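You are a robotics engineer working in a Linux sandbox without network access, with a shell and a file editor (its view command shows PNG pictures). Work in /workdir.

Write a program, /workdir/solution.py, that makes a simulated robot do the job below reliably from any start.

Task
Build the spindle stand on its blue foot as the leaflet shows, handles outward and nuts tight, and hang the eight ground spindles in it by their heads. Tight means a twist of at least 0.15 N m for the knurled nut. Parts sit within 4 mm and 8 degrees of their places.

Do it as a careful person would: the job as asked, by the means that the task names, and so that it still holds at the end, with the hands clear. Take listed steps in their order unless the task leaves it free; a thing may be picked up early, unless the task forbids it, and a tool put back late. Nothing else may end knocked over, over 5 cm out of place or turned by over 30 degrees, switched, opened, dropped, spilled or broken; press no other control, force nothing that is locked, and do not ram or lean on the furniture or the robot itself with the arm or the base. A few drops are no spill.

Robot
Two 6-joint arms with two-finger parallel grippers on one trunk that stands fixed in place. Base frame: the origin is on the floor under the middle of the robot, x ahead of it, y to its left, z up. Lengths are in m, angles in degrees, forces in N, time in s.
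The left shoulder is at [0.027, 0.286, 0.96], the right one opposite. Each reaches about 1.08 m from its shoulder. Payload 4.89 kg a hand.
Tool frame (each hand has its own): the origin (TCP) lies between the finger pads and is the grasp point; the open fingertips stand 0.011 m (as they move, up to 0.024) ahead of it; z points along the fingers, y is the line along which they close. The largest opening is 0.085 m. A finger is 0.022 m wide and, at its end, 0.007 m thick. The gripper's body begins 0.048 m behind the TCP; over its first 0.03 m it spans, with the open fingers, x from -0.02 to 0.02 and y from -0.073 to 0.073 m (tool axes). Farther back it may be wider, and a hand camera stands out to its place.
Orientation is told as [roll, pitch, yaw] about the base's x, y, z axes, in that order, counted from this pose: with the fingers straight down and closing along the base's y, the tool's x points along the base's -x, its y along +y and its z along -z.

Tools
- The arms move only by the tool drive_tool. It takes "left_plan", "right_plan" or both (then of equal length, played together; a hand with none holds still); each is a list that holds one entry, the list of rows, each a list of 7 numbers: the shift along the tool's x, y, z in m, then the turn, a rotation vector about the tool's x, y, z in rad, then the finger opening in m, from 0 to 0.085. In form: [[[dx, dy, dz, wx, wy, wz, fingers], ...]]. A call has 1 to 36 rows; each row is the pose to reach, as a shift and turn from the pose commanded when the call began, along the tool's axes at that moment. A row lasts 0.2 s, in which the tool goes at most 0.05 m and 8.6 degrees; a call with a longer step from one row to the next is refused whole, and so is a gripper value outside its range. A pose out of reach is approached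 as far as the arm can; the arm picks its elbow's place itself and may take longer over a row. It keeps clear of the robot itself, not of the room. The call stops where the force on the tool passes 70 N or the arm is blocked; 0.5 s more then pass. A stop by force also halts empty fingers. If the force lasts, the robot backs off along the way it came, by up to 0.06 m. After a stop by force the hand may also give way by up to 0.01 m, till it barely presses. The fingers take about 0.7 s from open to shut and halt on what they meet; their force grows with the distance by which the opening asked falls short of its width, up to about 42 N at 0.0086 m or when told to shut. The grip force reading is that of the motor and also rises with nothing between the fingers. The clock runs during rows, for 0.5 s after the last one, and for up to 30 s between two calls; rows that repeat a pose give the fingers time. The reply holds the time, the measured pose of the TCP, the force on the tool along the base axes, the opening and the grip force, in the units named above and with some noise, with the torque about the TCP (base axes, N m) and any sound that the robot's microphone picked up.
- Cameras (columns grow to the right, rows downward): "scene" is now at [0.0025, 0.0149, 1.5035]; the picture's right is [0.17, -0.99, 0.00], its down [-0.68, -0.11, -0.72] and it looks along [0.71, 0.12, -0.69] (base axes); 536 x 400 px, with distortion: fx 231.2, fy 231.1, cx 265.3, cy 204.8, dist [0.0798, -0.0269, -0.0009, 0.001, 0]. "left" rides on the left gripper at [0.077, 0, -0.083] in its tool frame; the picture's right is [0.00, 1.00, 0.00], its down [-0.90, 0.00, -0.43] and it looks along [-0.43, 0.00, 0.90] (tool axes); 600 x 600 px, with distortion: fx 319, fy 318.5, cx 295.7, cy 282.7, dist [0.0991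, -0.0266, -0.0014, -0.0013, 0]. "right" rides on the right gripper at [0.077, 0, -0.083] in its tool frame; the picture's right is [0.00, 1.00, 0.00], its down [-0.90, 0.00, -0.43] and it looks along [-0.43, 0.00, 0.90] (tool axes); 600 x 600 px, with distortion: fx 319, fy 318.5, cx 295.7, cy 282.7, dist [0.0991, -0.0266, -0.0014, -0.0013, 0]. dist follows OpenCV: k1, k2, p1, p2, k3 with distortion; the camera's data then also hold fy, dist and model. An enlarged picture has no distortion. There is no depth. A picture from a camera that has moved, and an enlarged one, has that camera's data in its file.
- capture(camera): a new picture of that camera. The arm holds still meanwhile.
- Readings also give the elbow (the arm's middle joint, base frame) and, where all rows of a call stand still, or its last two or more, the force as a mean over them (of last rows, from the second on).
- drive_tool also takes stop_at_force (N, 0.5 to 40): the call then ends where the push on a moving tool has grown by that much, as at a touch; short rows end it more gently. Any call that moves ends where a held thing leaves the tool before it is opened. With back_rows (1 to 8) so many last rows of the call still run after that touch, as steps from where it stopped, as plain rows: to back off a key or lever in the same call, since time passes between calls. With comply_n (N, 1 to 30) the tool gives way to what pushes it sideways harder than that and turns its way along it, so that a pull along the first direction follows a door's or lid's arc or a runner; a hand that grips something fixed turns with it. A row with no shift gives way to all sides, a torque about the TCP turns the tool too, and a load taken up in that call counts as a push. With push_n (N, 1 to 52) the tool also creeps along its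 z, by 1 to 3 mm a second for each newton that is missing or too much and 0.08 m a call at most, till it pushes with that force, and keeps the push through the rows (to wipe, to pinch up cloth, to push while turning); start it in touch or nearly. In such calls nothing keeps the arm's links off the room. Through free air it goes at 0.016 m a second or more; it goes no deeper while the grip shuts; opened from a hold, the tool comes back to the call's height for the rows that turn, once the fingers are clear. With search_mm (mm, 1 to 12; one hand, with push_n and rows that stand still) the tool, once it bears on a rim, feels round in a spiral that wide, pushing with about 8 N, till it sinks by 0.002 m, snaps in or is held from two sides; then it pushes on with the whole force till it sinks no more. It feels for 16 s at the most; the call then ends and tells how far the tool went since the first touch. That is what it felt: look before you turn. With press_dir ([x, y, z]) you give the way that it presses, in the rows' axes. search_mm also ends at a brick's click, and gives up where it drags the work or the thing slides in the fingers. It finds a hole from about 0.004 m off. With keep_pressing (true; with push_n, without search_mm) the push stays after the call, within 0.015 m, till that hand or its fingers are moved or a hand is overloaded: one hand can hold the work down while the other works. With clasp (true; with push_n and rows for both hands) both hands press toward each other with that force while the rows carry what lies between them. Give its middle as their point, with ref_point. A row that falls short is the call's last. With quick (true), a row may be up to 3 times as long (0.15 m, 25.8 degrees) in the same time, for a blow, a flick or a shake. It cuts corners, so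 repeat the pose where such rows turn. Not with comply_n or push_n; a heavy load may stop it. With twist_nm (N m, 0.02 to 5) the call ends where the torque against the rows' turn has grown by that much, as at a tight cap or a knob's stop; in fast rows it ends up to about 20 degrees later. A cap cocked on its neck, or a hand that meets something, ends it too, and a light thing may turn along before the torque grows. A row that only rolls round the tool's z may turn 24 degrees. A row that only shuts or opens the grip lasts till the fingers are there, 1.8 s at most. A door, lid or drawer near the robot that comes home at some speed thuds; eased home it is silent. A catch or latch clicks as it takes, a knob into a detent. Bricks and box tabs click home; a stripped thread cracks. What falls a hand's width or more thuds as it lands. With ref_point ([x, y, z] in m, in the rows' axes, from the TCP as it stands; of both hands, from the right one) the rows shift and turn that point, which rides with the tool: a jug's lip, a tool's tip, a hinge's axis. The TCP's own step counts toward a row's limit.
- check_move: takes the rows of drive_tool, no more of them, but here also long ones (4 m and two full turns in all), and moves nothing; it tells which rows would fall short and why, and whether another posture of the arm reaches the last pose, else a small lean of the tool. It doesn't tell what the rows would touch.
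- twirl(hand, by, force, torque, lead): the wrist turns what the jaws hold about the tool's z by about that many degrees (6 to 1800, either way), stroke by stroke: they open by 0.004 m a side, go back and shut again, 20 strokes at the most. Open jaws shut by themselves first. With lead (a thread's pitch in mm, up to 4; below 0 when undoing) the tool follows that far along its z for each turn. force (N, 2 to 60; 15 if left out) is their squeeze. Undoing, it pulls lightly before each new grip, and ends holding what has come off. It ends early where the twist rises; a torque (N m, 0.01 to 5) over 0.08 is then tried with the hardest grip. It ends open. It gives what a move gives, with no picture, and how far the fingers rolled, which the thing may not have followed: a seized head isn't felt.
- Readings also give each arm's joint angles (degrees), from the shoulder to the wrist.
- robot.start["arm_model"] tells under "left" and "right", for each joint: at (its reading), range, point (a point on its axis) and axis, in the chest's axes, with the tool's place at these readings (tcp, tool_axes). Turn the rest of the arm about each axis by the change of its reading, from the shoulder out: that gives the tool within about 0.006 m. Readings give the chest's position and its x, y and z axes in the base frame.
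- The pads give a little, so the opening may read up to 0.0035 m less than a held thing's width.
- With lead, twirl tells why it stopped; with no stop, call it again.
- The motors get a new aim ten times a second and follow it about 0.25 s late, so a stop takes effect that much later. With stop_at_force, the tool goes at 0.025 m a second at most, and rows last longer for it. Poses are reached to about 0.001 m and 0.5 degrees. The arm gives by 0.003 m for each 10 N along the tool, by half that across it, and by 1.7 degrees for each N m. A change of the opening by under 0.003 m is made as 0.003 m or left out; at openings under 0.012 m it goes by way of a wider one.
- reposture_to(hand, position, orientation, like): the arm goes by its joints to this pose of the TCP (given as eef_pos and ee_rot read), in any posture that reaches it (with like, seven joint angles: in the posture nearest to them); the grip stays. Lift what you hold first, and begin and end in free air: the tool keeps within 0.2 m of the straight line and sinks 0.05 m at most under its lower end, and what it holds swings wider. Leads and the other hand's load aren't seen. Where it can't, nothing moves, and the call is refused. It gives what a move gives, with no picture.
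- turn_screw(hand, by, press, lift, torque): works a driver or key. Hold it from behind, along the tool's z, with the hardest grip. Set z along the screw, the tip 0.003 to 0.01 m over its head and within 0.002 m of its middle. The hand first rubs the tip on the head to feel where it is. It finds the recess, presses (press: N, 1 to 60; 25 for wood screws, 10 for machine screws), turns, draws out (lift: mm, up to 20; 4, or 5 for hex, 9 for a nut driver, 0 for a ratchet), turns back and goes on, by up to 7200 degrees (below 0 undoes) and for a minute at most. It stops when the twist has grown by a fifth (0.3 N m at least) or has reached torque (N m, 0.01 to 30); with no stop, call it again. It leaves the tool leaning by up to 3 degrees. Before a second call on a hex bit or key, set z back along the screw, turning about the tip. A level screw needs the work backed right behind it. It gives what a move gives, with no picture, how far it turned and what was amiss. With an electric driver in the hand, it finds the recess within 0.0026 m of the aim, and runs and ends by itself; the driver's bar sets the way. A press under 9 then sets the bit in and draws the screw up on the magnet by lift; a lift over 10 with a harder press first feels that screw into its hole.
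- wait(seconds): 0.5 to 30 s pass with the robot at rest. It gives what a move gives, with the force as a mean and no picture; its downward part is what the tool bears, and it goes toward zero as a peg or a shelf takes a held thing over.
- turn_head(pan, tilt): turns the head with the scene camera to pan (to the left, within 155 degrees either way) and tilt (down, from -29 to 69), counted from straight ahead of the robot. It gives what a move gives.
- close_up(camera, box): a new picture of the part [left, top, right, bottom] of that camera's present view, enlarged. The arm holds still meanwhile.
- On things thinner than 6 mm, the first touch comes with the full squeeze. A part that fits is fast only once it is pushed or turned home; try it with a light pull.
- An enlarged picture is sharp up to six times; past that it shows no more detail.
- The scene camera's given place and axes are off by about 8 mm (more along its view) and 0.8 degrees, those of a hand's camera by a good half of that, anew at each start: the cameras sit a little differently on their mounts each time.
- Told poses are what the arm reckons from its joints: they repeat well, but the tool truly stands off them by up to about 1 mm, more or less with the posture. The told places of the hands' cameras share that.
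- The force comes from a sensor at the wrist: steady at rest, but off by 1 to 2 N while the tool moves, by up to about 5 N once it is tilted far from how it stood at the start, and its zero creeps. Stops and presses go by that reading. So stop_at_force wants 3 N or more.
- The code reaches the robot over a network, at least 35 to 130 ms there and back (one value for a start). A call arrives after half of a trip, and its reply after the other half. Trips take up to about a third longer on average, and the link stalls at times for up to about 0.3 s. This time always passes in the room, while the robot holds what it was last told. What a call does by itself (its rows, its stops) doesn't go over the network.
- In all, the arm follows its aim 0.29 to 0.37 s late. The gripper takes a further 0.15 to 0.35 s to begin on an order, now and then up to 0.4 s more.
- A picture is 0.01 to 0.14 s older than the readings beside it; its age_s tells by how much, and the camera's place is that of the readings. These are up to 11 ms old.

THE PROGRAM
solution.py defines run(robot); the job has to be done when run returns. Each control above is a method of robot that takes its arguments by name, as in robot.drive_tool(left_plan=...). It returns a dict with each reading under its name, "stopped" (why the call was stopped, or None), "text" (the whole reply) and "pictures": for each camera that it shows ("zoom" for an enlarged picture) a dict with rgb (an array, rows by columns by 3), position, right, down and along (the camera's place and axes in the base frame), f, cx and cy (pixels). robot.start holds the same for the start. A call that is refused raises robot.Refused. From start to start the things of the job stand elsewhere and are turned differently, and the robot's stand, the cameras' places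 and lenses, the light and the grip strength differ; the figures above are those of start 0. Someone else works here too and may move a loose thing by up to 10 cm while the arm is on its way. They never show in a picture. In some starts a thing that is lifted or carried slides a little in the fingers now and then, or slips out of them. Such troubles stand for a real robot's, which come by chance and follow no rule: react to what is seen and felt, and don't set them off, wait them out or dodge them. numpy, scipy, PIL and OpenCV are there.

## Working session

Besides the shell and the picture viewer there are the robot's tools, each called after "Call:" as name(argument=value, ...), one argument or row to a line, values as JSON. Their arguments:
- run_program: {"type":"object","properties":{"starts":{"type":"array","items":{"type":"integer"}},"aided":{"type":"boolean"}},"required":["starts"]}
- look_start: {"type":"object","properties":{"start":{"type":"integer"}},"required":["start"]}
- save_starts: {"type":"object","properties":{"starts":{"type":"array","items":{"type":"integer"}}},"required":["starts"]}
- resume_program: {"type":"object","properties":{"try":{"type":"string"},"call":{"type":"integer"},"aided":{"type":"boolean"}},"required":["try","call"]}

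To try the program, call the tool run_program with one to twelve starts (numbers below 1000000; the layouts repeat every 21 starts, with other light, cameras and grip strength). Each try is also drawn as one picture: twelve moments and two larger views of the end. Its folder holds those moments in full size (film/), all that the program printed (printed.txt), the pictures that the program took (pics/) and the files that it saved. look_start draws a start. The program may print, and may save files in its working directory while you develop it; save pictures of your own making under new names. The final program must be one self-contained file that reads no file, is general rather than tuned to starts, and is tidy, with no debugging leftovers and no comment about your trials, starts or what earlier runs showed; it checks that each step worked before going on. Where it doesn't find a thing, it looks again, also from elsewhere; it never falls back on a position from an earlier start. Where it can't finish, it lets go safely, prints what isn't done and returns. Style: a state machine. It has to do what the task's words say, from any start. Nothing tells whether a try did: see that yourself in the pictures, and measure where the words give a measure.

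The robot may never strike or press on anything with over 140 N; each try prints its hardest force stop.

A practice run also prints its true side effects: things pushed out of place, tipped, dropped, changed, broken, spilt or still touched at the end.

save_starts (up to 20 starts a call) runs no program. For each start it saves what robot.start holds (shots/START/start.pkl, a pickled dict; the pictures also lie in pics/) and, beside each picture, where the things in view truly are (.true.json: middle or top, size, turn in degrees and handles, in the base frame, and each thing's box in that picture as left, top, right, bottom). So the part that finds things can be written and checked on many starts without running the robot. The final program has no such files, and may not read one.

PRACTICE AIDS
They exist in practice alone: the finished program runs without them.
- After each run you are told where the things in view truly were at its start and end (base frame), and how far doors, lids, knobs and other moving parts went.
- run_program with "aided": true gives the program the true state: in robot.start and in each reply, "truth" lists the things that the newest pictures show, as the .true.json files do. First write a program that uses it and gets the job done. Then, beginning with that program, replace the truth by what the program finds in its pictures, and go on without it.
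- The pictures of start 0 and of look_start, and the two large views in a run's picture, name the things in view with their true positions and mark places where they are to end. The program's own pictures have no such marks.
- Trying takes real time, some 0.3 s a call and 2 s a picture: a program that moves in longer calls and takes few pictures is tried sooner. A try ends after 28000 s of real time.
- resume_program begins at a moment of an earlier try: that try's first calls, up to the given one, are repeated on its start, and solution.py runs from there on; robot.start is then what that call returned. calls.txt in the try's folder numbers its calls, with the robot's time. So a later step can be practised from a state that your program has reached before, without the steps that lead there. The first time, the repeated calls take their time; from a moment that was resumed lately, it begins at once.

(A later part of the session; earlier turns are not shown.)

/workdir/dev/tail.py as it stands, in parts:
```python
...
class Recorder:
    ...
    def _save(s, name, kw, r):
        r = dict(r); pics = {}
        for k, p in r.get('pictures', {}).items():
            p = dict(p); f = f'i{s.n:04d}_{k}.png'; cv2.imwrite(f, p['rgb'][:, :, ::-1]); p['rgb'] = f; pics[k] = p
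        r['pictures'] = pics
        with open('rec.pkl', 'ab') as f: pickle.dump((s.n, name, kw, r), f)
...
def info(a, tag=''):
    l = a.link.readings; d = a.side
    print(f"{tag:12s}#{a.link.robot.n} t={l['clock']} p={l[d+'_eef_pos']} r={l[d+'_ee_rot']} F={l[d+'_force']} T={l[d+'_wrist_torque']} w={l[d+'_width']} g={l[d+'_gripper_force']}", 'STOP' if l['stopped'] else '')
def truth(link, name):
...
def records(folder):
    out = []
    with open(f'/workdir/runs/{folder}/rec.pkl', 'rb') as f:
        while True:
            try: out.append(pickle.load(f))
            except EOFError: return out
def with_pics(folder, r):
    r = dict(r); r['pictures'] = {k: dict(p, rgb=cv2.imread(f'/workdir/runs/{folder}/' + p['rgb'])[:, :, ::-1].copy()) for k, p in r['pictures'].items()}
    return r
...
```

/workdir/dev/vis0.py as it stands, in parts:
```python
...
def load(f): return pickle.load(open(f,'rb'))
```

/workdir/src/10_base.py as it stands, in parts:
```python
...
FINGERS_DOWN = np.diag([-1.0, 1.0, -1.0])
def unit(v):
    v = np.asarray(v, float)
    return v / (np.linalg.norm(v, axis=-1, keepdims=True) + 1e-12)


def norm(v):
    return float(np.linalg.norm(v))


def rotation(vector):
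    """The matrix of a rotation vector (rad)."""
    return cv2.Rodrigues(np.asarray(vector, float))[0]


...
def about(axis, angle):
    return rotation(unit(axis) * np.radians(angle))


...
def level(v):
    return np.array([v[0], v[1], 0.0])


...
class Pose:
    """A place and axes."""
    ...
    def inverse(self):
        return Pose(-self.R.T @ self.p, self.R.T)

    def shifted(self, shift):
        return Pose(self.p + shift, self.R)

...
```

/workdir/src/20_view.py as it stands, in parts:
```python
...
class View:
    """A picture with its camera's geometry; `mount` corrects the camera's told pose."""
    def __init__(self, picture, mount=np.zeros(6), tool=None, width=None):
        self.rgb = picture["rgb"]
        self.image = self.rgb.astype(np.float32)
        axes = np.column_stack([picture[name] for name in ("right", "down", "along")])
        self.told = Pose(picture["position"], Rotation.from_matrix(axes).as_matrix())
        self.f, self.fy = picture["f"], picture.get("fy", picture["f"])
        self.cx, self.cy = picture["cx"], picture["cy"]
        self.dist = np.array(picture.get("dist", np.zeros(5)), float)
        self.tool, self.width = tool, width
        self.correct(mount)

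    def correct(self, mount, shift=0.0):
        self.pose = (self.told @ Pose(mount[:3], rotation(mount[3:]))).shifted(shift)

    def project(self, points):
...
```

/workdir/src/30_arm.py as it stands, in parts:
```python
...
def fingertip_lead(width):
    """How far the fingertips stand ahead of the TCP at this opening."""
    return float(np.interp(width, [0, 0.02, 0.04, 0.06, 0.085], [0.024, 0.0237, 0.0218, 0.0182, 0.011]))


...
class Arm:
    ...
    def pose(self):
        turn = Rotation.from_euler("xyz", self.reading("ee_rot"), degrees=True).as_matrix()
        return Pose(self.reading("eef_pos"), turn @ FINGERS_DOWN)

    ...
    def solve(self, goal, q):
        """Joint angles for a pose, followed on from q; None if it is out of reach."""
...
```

View /workdir/pics/m.png

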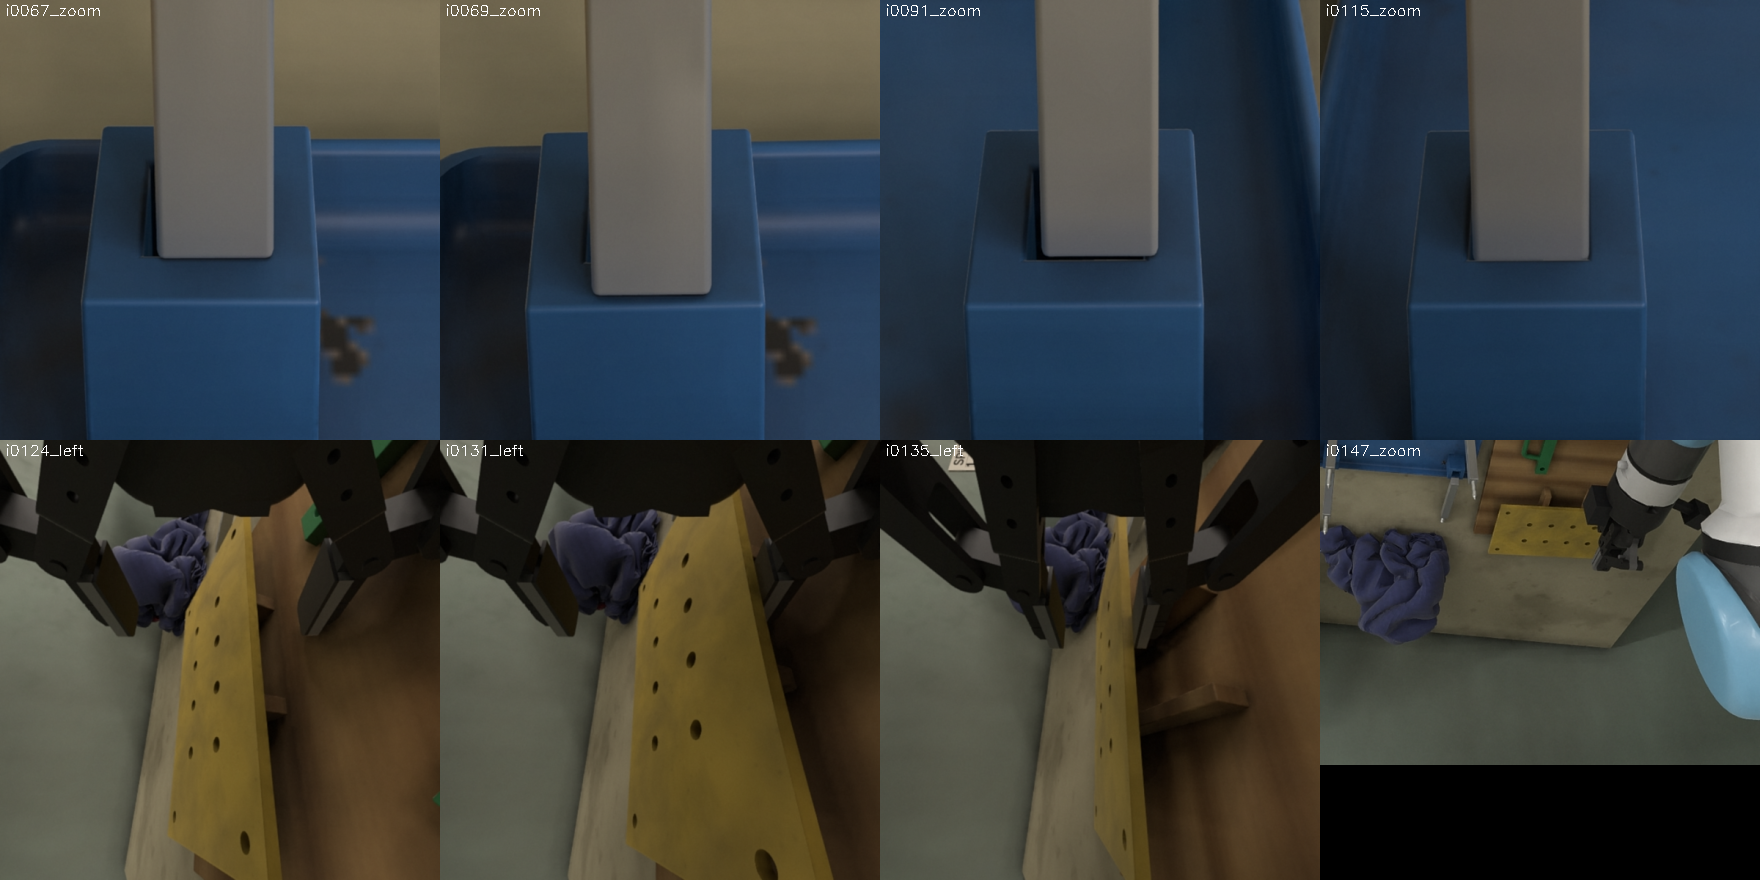

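```bash
cd /workdir; python3 - <<'E'
s=open('src/20_view.py').read()
s=s.replace('''        self.tool, self.width = tool, width
        self.correct(mount)
''','''        self.tool, self.width = tool, width
        self.correct(mount)
        self.clear = self.beside_fingers()
''')
s+='''
    def pixels_per_metre(self, point):
        return self.f / max((point - self.pose.p) @ self.pose.R[:, 2], 0.03)

    def beside_fingers(self):
        """1 where the picture is not covered by its own hand, else 0."""
        clear = np.ones(self.rgb.shape[:2], np.uint8)
        if self.tool is not None:
            for piece in gripper_pieces(self.width):
                pixels = np.clip(self.project(self.tool(piece)), -2e4, 2e4).astype(np.int32)
                cv2.fillConvexPoly(clear, cv2.convexHull(pixels), 0)
        return clear

    def shows(self, pixels):
        return sample(self.clear, pixels, cv2.INTER_NEAREST) > 0

    def smooth(self, sigma):
        return cv2.GaussianBlur(self.image, (0, 0), max(float(sigma), 0.6))


def gripper_pieces(width):
    """Corner points of convex pieces that enclose the gripper, in the tool's frame."""
    lead, half = fingertip_lead(width), width / 2

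    def slab(outline, depth):
        return np.array([[x, y, z] for y, z in outline for x in (-depth, depth)])

    pieces = [slab([(y, z) for y in (-0.043, 0.043) for z in (-0.06, -0.085)], 0.033)]
    for side in (np.array([1, 1, 1]), np.array([1, -1, 1])):
        pad = [(half - 0.0003, lead + 0.001), (half + 0.009, lead + 0.001),
               (half - 0.0003, lead - 0.039), (half + 0.012, lead - 0.039)]
        back = [(half + 0.004, lead - 0.025), (half + 0.016, lead - 0.025), (half + 0.004, lead - 0.05),
                (half + 0.033, lead - 0.046), (half + 0.031, lead - 0.058)]
        link = [(half + 0.001, lead - 0.039), (half + 0.014, lead - 0.037), (0.005, -0.07), (0.02, -0.08)]
        knuckle = [(half + 0.03, lead - 0.044), (half + 0.01, lead - 0.05), (0.069, -0.07), (0.03, -0.085)]
        pieces += [slab(outline, depth) * side for outline, depth in
                   ((pad, 0.012), (back, 0.012), (link, 0.021), (knuckle, 0.012))]
    return pieces


def sample(image, pixels, how=cv2.INTER_LINEAR):
    """The image's values at an array of pixels; 0 outside."""
    flat = np.reshape(pixels, (-1, 2)).astype(np.float32)
    padded = np.vstack([flat, np.zeros((-len(flat) % 1024, 2), np.float32)]).reshape(-1, 1024, 2)
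    values = cv2.remap(image, padded, None, how, borderMode=cv2.BORDER_CONSTANT)
    return values.reshape((-1,) + image.shape[2:])[:len(flat)].reshape(np.shape(pixels)[:-1] + image.shape[2:])


# ---------------------------------------------------------------- fitting edges


class Edges:
    """Points on a part's edges, each with the edge's direction and a direction across it.

    `sign` is 1 where the picture grows brighter in the across direction, 0 where any change counts.
    """

    def __init__(self, points, along, across, sign=0):
        self.points = np.reshape(points, (-1, 3))
        self.along = np.broadcast_to(along, self.points.shape)
        self.across = np.broadcast_to(across, self.points.shape)
        self.sign = np.broadcast_to(sign, len(self.points))

    def __getitem__(self, keep):
        return Edges(self.points[keep], self.along[keep], self.across[keep], self.sign[keep])

    def placed(self, pose):
        return Edges(pose(self.points), self.along @ pose.R.T, self.across @ pose.R.T, self.sign)


def joined(parts):
    return Edges(*(np.concatenate([getattr(part, name) for part in parts])
                   for name in ("points", "along", "across", "sign")))


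def segment(a, b, across, count, sign=0):
    a, b = np.array(a, float), np.array(b, float)
    share = (np.arange(count)[:, None] + 1.0) / (count + 1)
    return Edges(a + (b - a) * share, unit(b - a), unit(across), sign)


def rectangle(centre, half_x, half_y, count, sign=0):
    sides = [(X * half_x, Y * half_y), (-X * half_x, Y * half_y), (Y * half_y, X * half_x), (-Y * half_y, X * half_x)]
    return joined([segment(centre + out - run, centre + out + run, out, count, sign) for out, run in sides])


def circle(centre, radius, count, sign=0):
    angles = np.arange(count) * 2 * np.pi / count
    out = np.c_[np.cos(angles), np.sin(angles), np.zeros(count)]
    return Edges(centre + radius * out, np.cross(Z, out), out, sign)


def rod_outline(eye, radius, low, high, count, centre=(0, 0, 0)):
    """The two sides of a cylinder along z, as seen from `eye`."""
    towards = level(eye - centre)
    forward = min(radius / max(norm(towards), 1e-6), 0.9)
    sides = [forward * unit(towards) + side * np.sqrt(1 - forward ** 2) * np.cross(Z, unit(towards))
             for side in (-1, 1)]
    return joined([segment(centre + radius * out + low * Z, centre + radius * out + high * Z, out, count)
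                   for out in sides])


def bar_outline(eye, half, low, high, count):
    """The two outer edges of a square bar along z, as seen from `eye`."""
    corners = half * np.array([[1, 1, 0], [1, -1, 0], [-1, 1, 0], [-1, -1, 0]])
    aside = np.cross(Z, unit(level(eye)))
    bearing = unit(corners - level(eye)) @ aside
    return joined([segment(corners[k] + low * Z, corners[k] + high * Z, out, count)
                   for k, out in ((bearing.argmax(), aside), (bearing.argmin(), -aside))])


def contrast(before, after, sign):
    """The relative change of colour across edges."""
    change = (after - before) / (0.5 * (after + before).mean(-1, keepdims=True) + 12.0)
    return np.where(sign == 0, np.sqrt((change ** 2).mean(-1)), change.mean(-1) * sign)


class Trace:
    """The edges that a picture shows within `reach` of the places where a model expects them."""

    def __init__(self, view, edges, reach, choices):
        self.view = view
        self.pixels = view.project(edges.points)
        along = unit(view.project(edges.points + 1e-4 * edges.along) - self.pixels)
        self.normal = along[:, ::-1] * [-1, 1]
        outward = view.project(edges.points + 1e-4 * edges.across) - self.pixels
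        self.normal *= np.where((outward * self.normal).sum(1) < 0, -1, 1)[:, None]
        self.scale = view.pixels_per_metre(edges.points.mean(0))
        span = max(reach * self.scale, 1.5)
        step = max(0.5, span / 14)
        offsets = step * np.arange(-np.ceil(span / step) - 5, np.ceil(span / step) + 6)
        across = self.pixels[:, None] + self.normal[:, None] * offsets[:, None]
        image = view.smooth(0.6 * step)
        profile = np.mean([sample(image, across + k * max(1, step) * along[:, None]) for k in range(-2, 3)], 0)
        profile = gaussian_filter1d(profile, 1.0, axis=1)
        strength = contrast(profile[:, 2:-6], profile[:, 6:-2], edges.sign[:, None])
        left, middle, right = strength[:, :-2], strength[:, 1:-1], strength[:, 2:]
        peak = (middle >= left) & (middle > right) & (middle > 0.03) & view.shows(across[:, 5:-5])
        peak &= middle > 0.25 * (middle * peak).max(1, keepdims=True)
        fine = offsets[5:-5] + step * 0.5 * (left - right) / np.minimum(left - 2 * middle + right, -1e-9)
        best = np.argsort(-middle * peak, axis=1)[:, :choices]
        self.found = np.where(np.take_along_axis(peak, best, 1), np.take_along_axis(fine, best, 1), np.inf)
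        self.visible = view.shows(across[:, [3, len(offsets) // 2, -4]]).sum(1) >= 2

    def misses(self, points):
        """For each model point, the distance (m) to the nearest edge found for it; inf for none."""
        moved = ((self.view.project(points) - self.pixels) * self.normal).sum(1)
        gaps = moved[:, None] - self.found
        return gaps[np.arange(len(gaps)), np.abs(gaps).argmin(1)] / self.scale


def robust_solve(misses, x, spread):
    """Least squares that shrugs off outliers; `spread` is how far each unknown may be from 0."""
    x, free = x.copy(), np.nonzero(spread)[0]
    for _ in range(5):
        r = misses(x)
        use = np.isfinite(r)
        if use.sum() < 6:
            break
        r = r[use]
        nudges = np.eye(len(x))[free] * spread * 1e-4
        J = np.clip(np.column_stack([(misses(x + nudge)[use] - r) / 1e-4 for nudge in nudges]), -1, 1)
        sigma = max(1.5 * np.median(np.abs(r)), 5e-5)
        weight = 1 / (1 + (r / (2 * sigma)) ** 2) ** 2 / (3 * sigma) ** 2
        curvature = J.T @ (J * weight[:, None]) + np.eye(len(free))
        x[free] -= spread[free] * np.linalg.solve(curvature, J.T @ (weight * r) + x[free] / spread[free])
    return x


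def leeway(x=0.0, y=0.0, z=0.0, roll=0.0, pitch=0.0, yaw=0.0):
    """How far a pose may be off, along and about its own axes."""
    return np.r_[x, y, z, np.radians([roll, pitch, yaw])]


def displaced(pose, x):
    return pose @ Pose(x[:3], rotation(x[3:6]))


def seen_from(view, shape, pose):
    return shape(pose.inverse()(view.pose.p))


def agreement(views, shape, pose, within=0.0005):
    """The share of a shape's visible edge points that the pictures bear out."""
    hits = total = count = 0
    for view in views:
        edges = seen_from(view, shape, pose).placed(pose)
        trace = Trace(view, edges, 2 * within, 3)
        near = np.abs(trace.misses(edges.points)) < max(within, 0.7 / trace.scale)
        hits, total, count = hits + (near & trace.visible).sum(), total + trace.visible.sum(), count + len(near)
    return hits / max(total, 0.3 * count)


def refine(views, shape, pose, spread, reaches=(0.003, 0.0015, 0.0008)):
    """Fit a shape's edges to the pictures, starting from a pose that is off by about `spread`."""
    x = np.zeros(6)
    for stage, reach in enumerate(reaches):
        now = displaced(pose, x)
        models = [seen_from(view, shape, now) for view in views]
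        traces = [Trace(view, model.placed(now), reach, 3 if stage else 1) for view, model in zip(views, models)]
        x = robust_solve(lambda x: np.concatenate([trace.misses(displaced(pose, x)(model.points))
                                                   for trace, model in zip(traces, models)]), x, spread)
    return displaced(pose, x)


def scan(views, shape, pose, reach, turn=0.0, step=0.0015, axes=(X, Y, Z)):
    """The best place for a shape on a grid: shifted along two of its axes, turned about the third."""
    first, second, third = (pose.R @ axis for axis in axes)
    run = np.arange(-round(reach / step), round(reach / step) + 1) * step
    shifts = (run[:, None, None] * first + run[None, :, None] * second).reshape(-1, 3)
    models = [seen_from(view, shape, pose) for view in views]
    images = [view.smooth(0.45 * step * view.pixels_per_metre(pose.p)) for view in views]
    arm = max(np.linalg.norm(np.cross(models[0].points, axes[2]), axis=1).max(), step)
    turns = int(np.ceil(np.radians(turn) * arm / step))
    best = (-1.0, pose)
    for angle in np.arange(-turns, turns + 1) * step / arm:
        turned, score = pose.turned(third * angle), 0.0
        for view, model, image in zip(views, models, images):
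            edges = model.placed(turned)
            places = edges.points + shifts[:, None]
            before, after = (view.project(places + k * 0.7 * step * edges.across) for k in (-1, 1))
            strength = np.clip(contrast(sample(image, before), sample(image, after), edges.sign), 0, 0.35)
            score = score + np.where(view.shows(before) & view.shows(after), strength, 0.04).mean(1)
        if score.max() > best[0]:
            best = (score.max(), turned.shifted(shifts[score.argmax()]))
    return best[1]


# ---------------------------------------------------------------- colours and maps


def tints(rgb):
    """Red and blue against green (logarithms), and the brightness."""
    rgb = rgb.astype(np.float32) + 4
    return np.log(rgb[..., 0] / rgb[..., 1]), np.log(rgb[..., 2] / rgb[..., 1]), rgb.mean(-1)


def is_blue(rgb):
    red, blue, _ = tints(rgb)
    return (red < -0.25) & (blue > 0.15)


def is_green(rgb):
    red, blue, _ = tints(rgb)
    return (red < -0.3) & (blue < -0.1)


def is_yellow(rgb):
    red, blue, _ = tints(rgb)
    return (blue < -0.5) & (blue + 1.2 * red < -0.36) & (red > -0.12)


def is_wood(rgb):
    red, blue, _ = tints(rgb)
    return (red > 0.11) & (red - blue > 0.45) & ~is_yellow(rgb)


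class Plan:
    """A square piece of a level plane, seen from above; rows run along x and columns along y."""

    def __init__(self, centre, half, cell):
        self.cell = cell
        run = np.arange(-round(half / cell), round(half / cell) + 1) * cell
        self.points = centre + run[:, None, None] * X + run[None, :, None] * Y

    def colours(self, view):
        """The colour of each cell in a picture, and whether the picture shows that cell."""
        pixels = view.project(self.points)
        middle = self.points[len(self.points) // 2, len(self.points) // 2]
        image = view.smooth(0.3 * self.cell * view.pixels_per_metre(middle))
        ahead = (self.points - view.pose.p) @ view.pose.R[:, 2] > 0.03
        return sample(image, pixels), view.shows(pixels) & ahead

    def votes(self, views, test):
        """From 1 where the pictures show the colour to -1 where they do not; 0 where none shows."""
        total = shown = 0.0
        for view in views:
            colours, seen = self.colours(view)
            total, shown = total + seen * (2.0 * test(colours) - 1), shown + seen
        return (total / np.maximum(shown, 1)).astype(np.float32)

    def stencil(self, boxes, yaw, margin=0.0):
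        """A mask of boxes (x, y, half length, half width), turned by yaw, on this plan's grid."""
        radius = max(np.hypot(abs(x) + a + margin, abs(y) + b + margin) for x, y, a, b in boxes)
        local = Plan(np.zeros(3), radius, self.cell).points @ about(Z, yaw)
        return np.any([(np.abs(local[..., 0] - x) <= a + margin) & (np.abs(local[..., 1] - y) <= b + margin)
                       for x, y, a, b in boxes], axis=0).astype(np.float32)

    def match(self, votes, boxes, yaws, rim):
        """The pose at which the boxes hold the colour and a rim round them does not, and its score."""
        best = (-np.inf, None)
        for yaw in yaws:
            outer, inner = self.stencil(boxes, yaw, rim), self.stencil(boxes, yaw)
            inner = np.pad(inner, (len(outer) - len(inner)) // 2)
            kernel = 0.6 * inner / inner.sum() - 0.4 * (outer - inner) / (outer - inner).sum()
            score = cv2.filter2D(votes, -1, kernel, borderType=cv2.BORDER_CONSTANT)
            cell = np.unravel_index(score.argmax(), score.shape)
            if score[cell] > best[0]:
                best = (float(score[cell]), Pose(self.points[cell], about(Z, yaw)))
        return best[1], best[0]
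'''
open('src/20_view.py','w').write(s)
E
cat > dev/off.py <<'E'
"""offline helpers: exec the sources, load recorded views"""
import glob,sys,time
exec(''.join(open(f).read() for f in sorted(glob.glob('/workdir/src/*.py')))+open('/workdir/dev/tail.py').read())
_cache={}
def recs(folder):
    if folder not in _cache: _cache[folder]=records(folder)
    return _cache[folder]
def view(folder,n,mount=np.zeros(6),side=None):
    for k,name,kw,r in recs(folder):
        if k==n and r.get('pictures'):
            side=side or kw.get('camera'); r=with_pics(folder,r)
            pic=r['pictures'].get('zoom') or r['pictures'][side]
            if side=='scene': v=View(pic)
            else:
                tool=Pose(r[side+'_eef_pos'],Rotation.from_euler('xyz',r[side+'_ee_rot'],degrees=True).as_matrix()@FINGERS_DOWN)
                v=View(pic,mount,tool,r[side+'_width'])
            v.reply=r; return v
def oldview(f,mount=np.zeros(6),side='left'):
    pic,r,_=pickle.load(open(f'/workdir/runs/{f}.pkl','rb'))
    tool=Pose(r[side+'_eef_pos'],Rotation.from_euler('xyz',r[side+'_ee_rot'],degrees=True).as_matrix()@FINGERS_DOWN)
    return View(pic,mount,tool,r[side+'_width'])
def draw(v,items=(),k=1,mask=False,gain=1.3,label=None):
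    im=np.clip(v.rgb*gain,0,255).astype(np.uint8)
    if mask: im[cv2.morphologyEx(v.clear,cv2.MORPH_GRADIENT,np.ones((2,2),np.uint8))>0]=(0,255,255)
    im=cv2.resize(im,None,fx=k,fy=k,interpolation=cv2.INTER_CUBIC)
    for j,it in enumerate(items):
        P=seen_from(v,it[0],it[1]).placed(it[1]).points if isinstance(it,tuple) else np.reshape(it,(-1,3))
        for u in np.clip(v.project(P),-1e3,1e4): cv2.circle(im,(int(round(((u[0]+.5)*k-.5)*16)),int(round(((u[1]+.5)*k-.5)*16))),16,[(255,0,0),(0,255,0),(255,0,255)][j%3],-1,cv2.LINE_AA,4)
    im=np.ascontiguousarray(im[::-1,::-1])
    if label: cv2.putText(im,str(label),(4,16),0,0.5,(255,255,255),1)
    return im
def show(ims,nc=3,S=None):
    S=S or max(max(i.shape[:2]) for i in ims); a=[]
    for im in ims:
        if im.ndim==2: im=np.dstack([im]*3)
        im=np.clip(im,0,255).astype(np.uint8); k=S/max(im.shape[:2])
        if k!=1: im=cv2.resize(im,None,fx=k,fy=k,interpolation=cv2.INTER_AREA if k<1 else cv2.INTER_CUBIC)
        c=np.zeros((S,S,3),np.uint8); c[:im.shape[0],:im.shape[1]]=im[:S,:S]; a.append(c)
    while len(a)%nc: a.append(np.zeros((S,S,3),np.uint8))
    cv2.imwrite('/workdir/pics/m.png',np.vstack([np.hstack(a[i:i+nc]) for i in range(0,len(a),nc)])[:,:,::-1])
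M0=np.r_[np.array([-2.8112,3.3612,-6.7835])/1000,np.radians([0.3903,0.1759,0.4389])]
E
cat > dev/t.py <<'E'
exec(open('/workdir/dev/off.py').read())
vs=[view('006_start0',n,M0) for n in (24,26,31)]
ims=[draw(v,mask=True,gain=2) for v in vs]
rv=[oldview(f'003_start0/{n}',side='right') for n in ('r3','r4')]
pl=Plan(np.array([0.8,-0.18,0.75]),0.2,0.001)
for v in [vs[0],rv[0]]:
    c,s=pl.colours(v); c=c*1.5; c[~s]=0; c[::50]+=40; c[:,::50]+=40; ims.append(c[::-1,::-1])
pl=Plan(np.array([0.8,0.45,0.75]),0.2,0.001)
c,s=pl.colours(oldview('005_start0/pl3',M0)); c=c*1.5; c[~s]=0; c[::50]+=40; c[:,::50]+=40; ims.append(c[::-1,::-1])
show(ims,3,600)
E
python3 dev/t.py
```

```text
Traceback (most recent call last):
  File "/workdir/dev/t.py", line 2, in <module>
    vs=[view('006_start0',n,M0) for n in (24,26,31)]
        ~~~~^^^^^^^^^^^^^^^^^^^
  File "<string>", line 15, in view
KeyError: 'left_eef_pos'
```

View /workdir/pics/m.png

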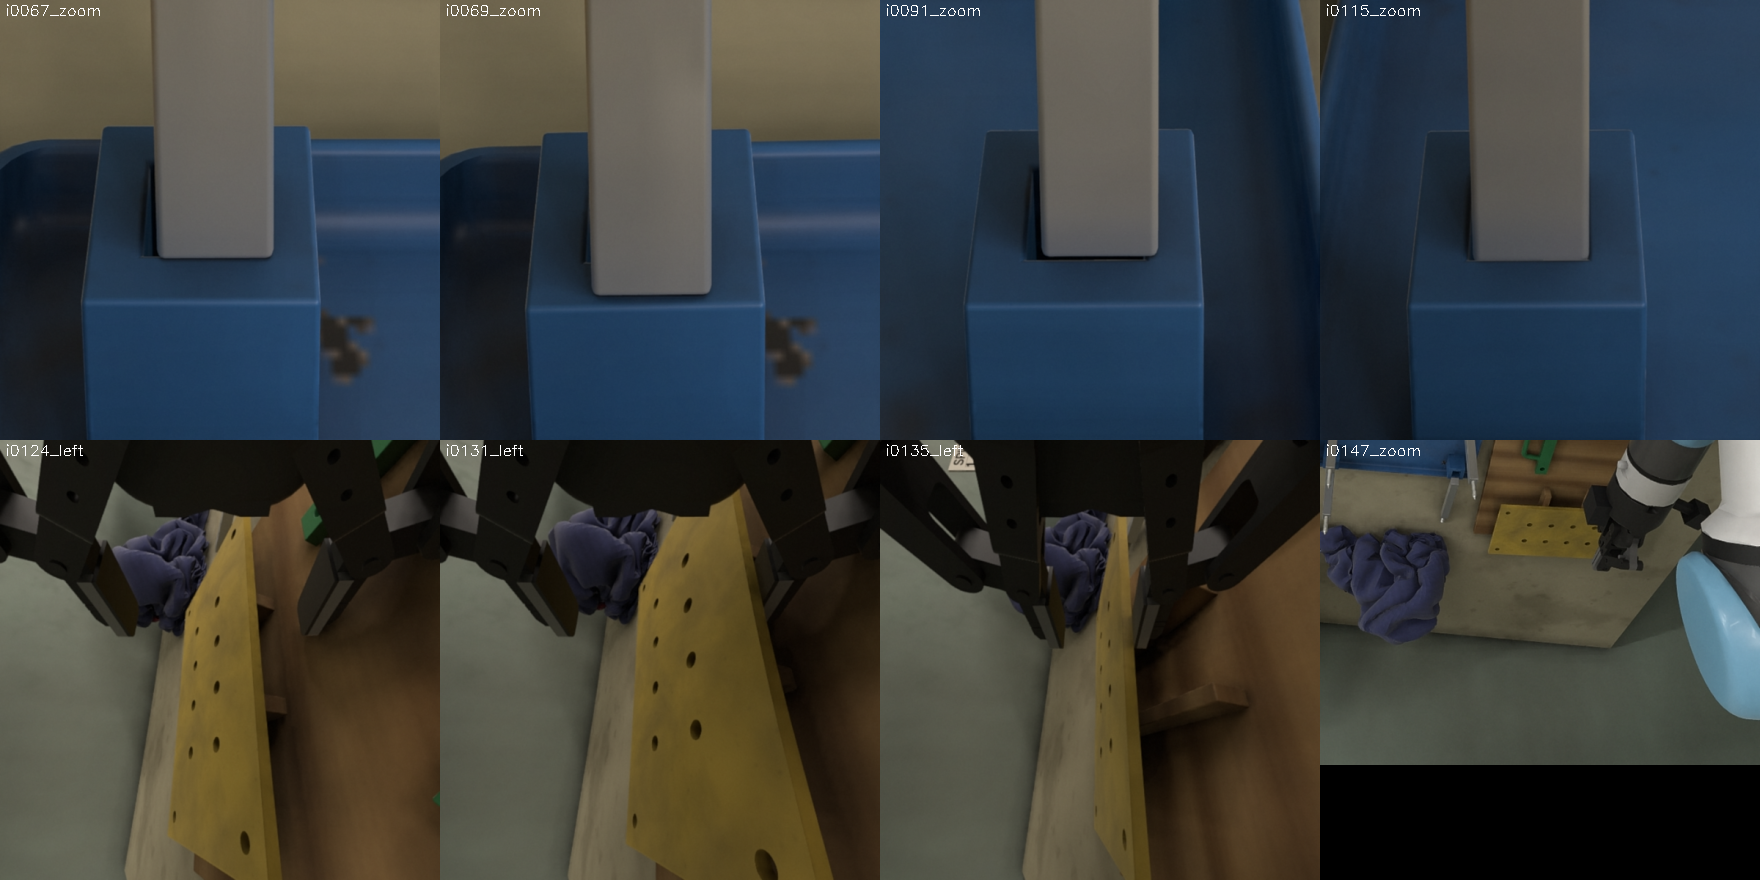

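```bash
cd /workdir && ls -la . src dev runs && cat src/10_base.py
```

```text
.:
total 60
drwxr-xr-x  9 agent agent  4096 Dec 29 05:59 .
drwxr-xr-x 22 root  root   4096 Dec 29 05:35 ..
drwxr-xr-x  2 agent agent  4096 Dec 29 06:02 __pycache__
drwxr-xr-x  2 agent agent  4096 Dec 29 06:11 dev
drwxr-xr-x  2 agent agent  4096 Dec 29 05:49 pics
drwxr-xr-x  8 agent agent  4096 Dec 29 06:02 runs
drwxr-xr-x 22 agent agent  4096 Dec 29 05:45 shots
-rw-r--r--  1 agent agent 19500 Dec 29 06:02 solution.py
drwxr-xr-x  2 agent agent  4096 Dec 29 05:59 src
drwxr-xr-x  3 agent agent  4096 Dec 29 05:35 start0
-rw-r--r--  1 agent agent   605 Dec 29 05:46 tab.py

dev:
total 64
drwxr-xr-x 2 agent agent 4096 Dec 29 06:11 .
drwxr-xr-x 9 agent agent 4096 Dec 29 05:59 ..
-rwxr-xr-x 1 agent agent  104 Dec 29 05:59 build.sh
-rw-r--r-- 1 agent agent  176 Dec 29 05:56 cal0L.npy
-rw-r--r-- 1 agent agent 1636 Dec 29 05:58 col.py
-rw-r--r-- 1 agent agent 2563 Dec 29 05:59 e1.py
-rw-r--r-- 1 agent agent 2901 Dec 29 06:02 e2.py
-rw-r--r-- 1 agent agent 3140 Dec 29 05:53 lib0.py
-rw-r--r-- 1 agent agent 1148 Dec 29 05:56 m1.py
-rw-r--r-- 1 agent agent 1472 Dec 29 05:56 m2.py
-rw-r--r-- 1 agent agent  635 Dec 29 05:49 mont.py
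-rw-r--r-- 1 agent agent 2507 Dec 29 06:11 off.py
-rw-r--r-- 1 agent agent  541 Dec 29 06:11 t.py
-rw-r--r-- 1 agent agent 2528 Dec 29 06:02 tail.py
-rw-r--r-- 1 agent agent 4423 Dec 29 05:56 vis0.py

runs:
total 32
drwxr-xr-x 8 agent agent 4096 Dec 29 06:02 .
drwxr-xr-x 9 agent agent 4096 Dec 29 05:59 ..
drwxr-xr-x 3 agent agent 4096 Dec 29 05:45 002_start1
drwxr-xr-x 4 agent agent 4096 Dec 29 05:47 003_start0
drwxr-xr-x 4 agent agent 4096 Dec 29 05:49 004_start0
drwxr-xr-x 4 agent agent 4096 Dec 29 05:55 005_start0
drwxr-xr-x 4 agent agent 4096 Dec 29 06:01 006_start0
drwxr-xr-x 4 agent agent 4096 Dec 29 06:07 007_start0

src:
total 40
drwxr-xr-x 2 agent agent  4096 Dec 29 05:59 .
drwxr-xr-x 9 agent agent  4096 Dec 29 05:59 ..
-rw-r--r-- 1 agent agent  2854 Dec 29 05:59 10_base.py
-rw-r--r-- 1 agent agent 16383 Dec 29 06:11 20_view.py
-rw-r--r-- 1 agent agent  9259 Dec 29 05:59 30_arm.py
"""Builds the spindle stand on its blue foot and hangs the eight spindles in it.

A state machine (class Job) takes the leaflet's steps in order: foot, legs, plate,
handles, nuts, spindles.  Parts are found by colour and shape, and then measured by
fitting their edges in the pictures of the hand cameras, which calibrate themselves
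on the foot first.  Lengths are in m, angles in degrees, unless said otherwise.
"""
import cv2
import numpy as np
from scipy.ndimage import gaussian_filter1d
from scipy.spatial.transform import Rotation

# ---------------------------------------------------------------- geometry

X, Y, Z = np.eye(3)
FINGERS_DOWN = np.diag([-1.0, 1.0, -1.0])


def unit(v):
    v = np.asarray(v, float)
    return v / (np.linalg.norm(v, axis=-1, keepdims=True) + 1e-12)


def norm(v):
    return float(np.linalg.norm(v))


def rotation(vector):
    """The matrix of a rotation vector (rad)."""
    return cv2.Rodrigues(np.asarray(vector, float))[0]


def rotation_vector(matrix):
    return Rotation.from_matrix(matrix).as_rotvec()


def about(axis, angle):
    return rotation(unit(axis) * np.radians(angle))


def swing(a, b):
    """The rotation vector that takes direction a to direction b by the shortest way."""
    cross = np.cross(unit(a), unit(b))
    return unit(cross) * np.arctan2(norm(cross), unit(a) @ unit(b))


def angle_between(a, b):
    return np.degrees(norm(swing(a, b)))


def heading(v):
    return np.degrees(np.arctan2(v[1], v[0]))


def wrap(angle, period=360.0):
    return (angle + period / 2) % period - period / 2


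def level(v):
    return np.array([v[0], v[1], 0.0])


def at_height(p, z):
    return np.array([p[0], p[1], z])


def tool_axes(head=0.0, lean=0.0, roll=0.0):
    """Fingers down, leant forward by `lean`, turned to `head`, rolled about themselves."""
    return about(Z, head) @ about(Y, -lean) @ FINGERS_DOWN @ about(Z, roll)


class Pose:
    """A place and axes."""

    def __init__(self, p, R=None):
        self.p = np.array(p, float)
        self.R = np.eye(3) if R is None else np.array(R, float)

    def __call__(self, points):
        return np.asarray(points, float) @ self.R.T + self.p

    def __matmul__(self, other):
        return Pose(self(other.p), self.R @ other.R)

    def inverse(self):
        return Pose(-self.R.T @ self.p, self.R.T)

    def shifted(self, shift):
        return Pose(self.p + shift, self.R)

    def turned(self, vector, centre=None):
        centre = self.p if centre is None else centre
        turn = rotation(vector)
        return Pose(centre + turn @ (self.p - centre), turn @ self.R)

    @property
    def yaw(self):
        return heading(self.R[:, 0])

    @property
    def tilt(self):
        return angle_between(self.R[:, 2], Z)


class Setback(Exception):
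    """A step did not work; the state machine looks again and retries."""
```

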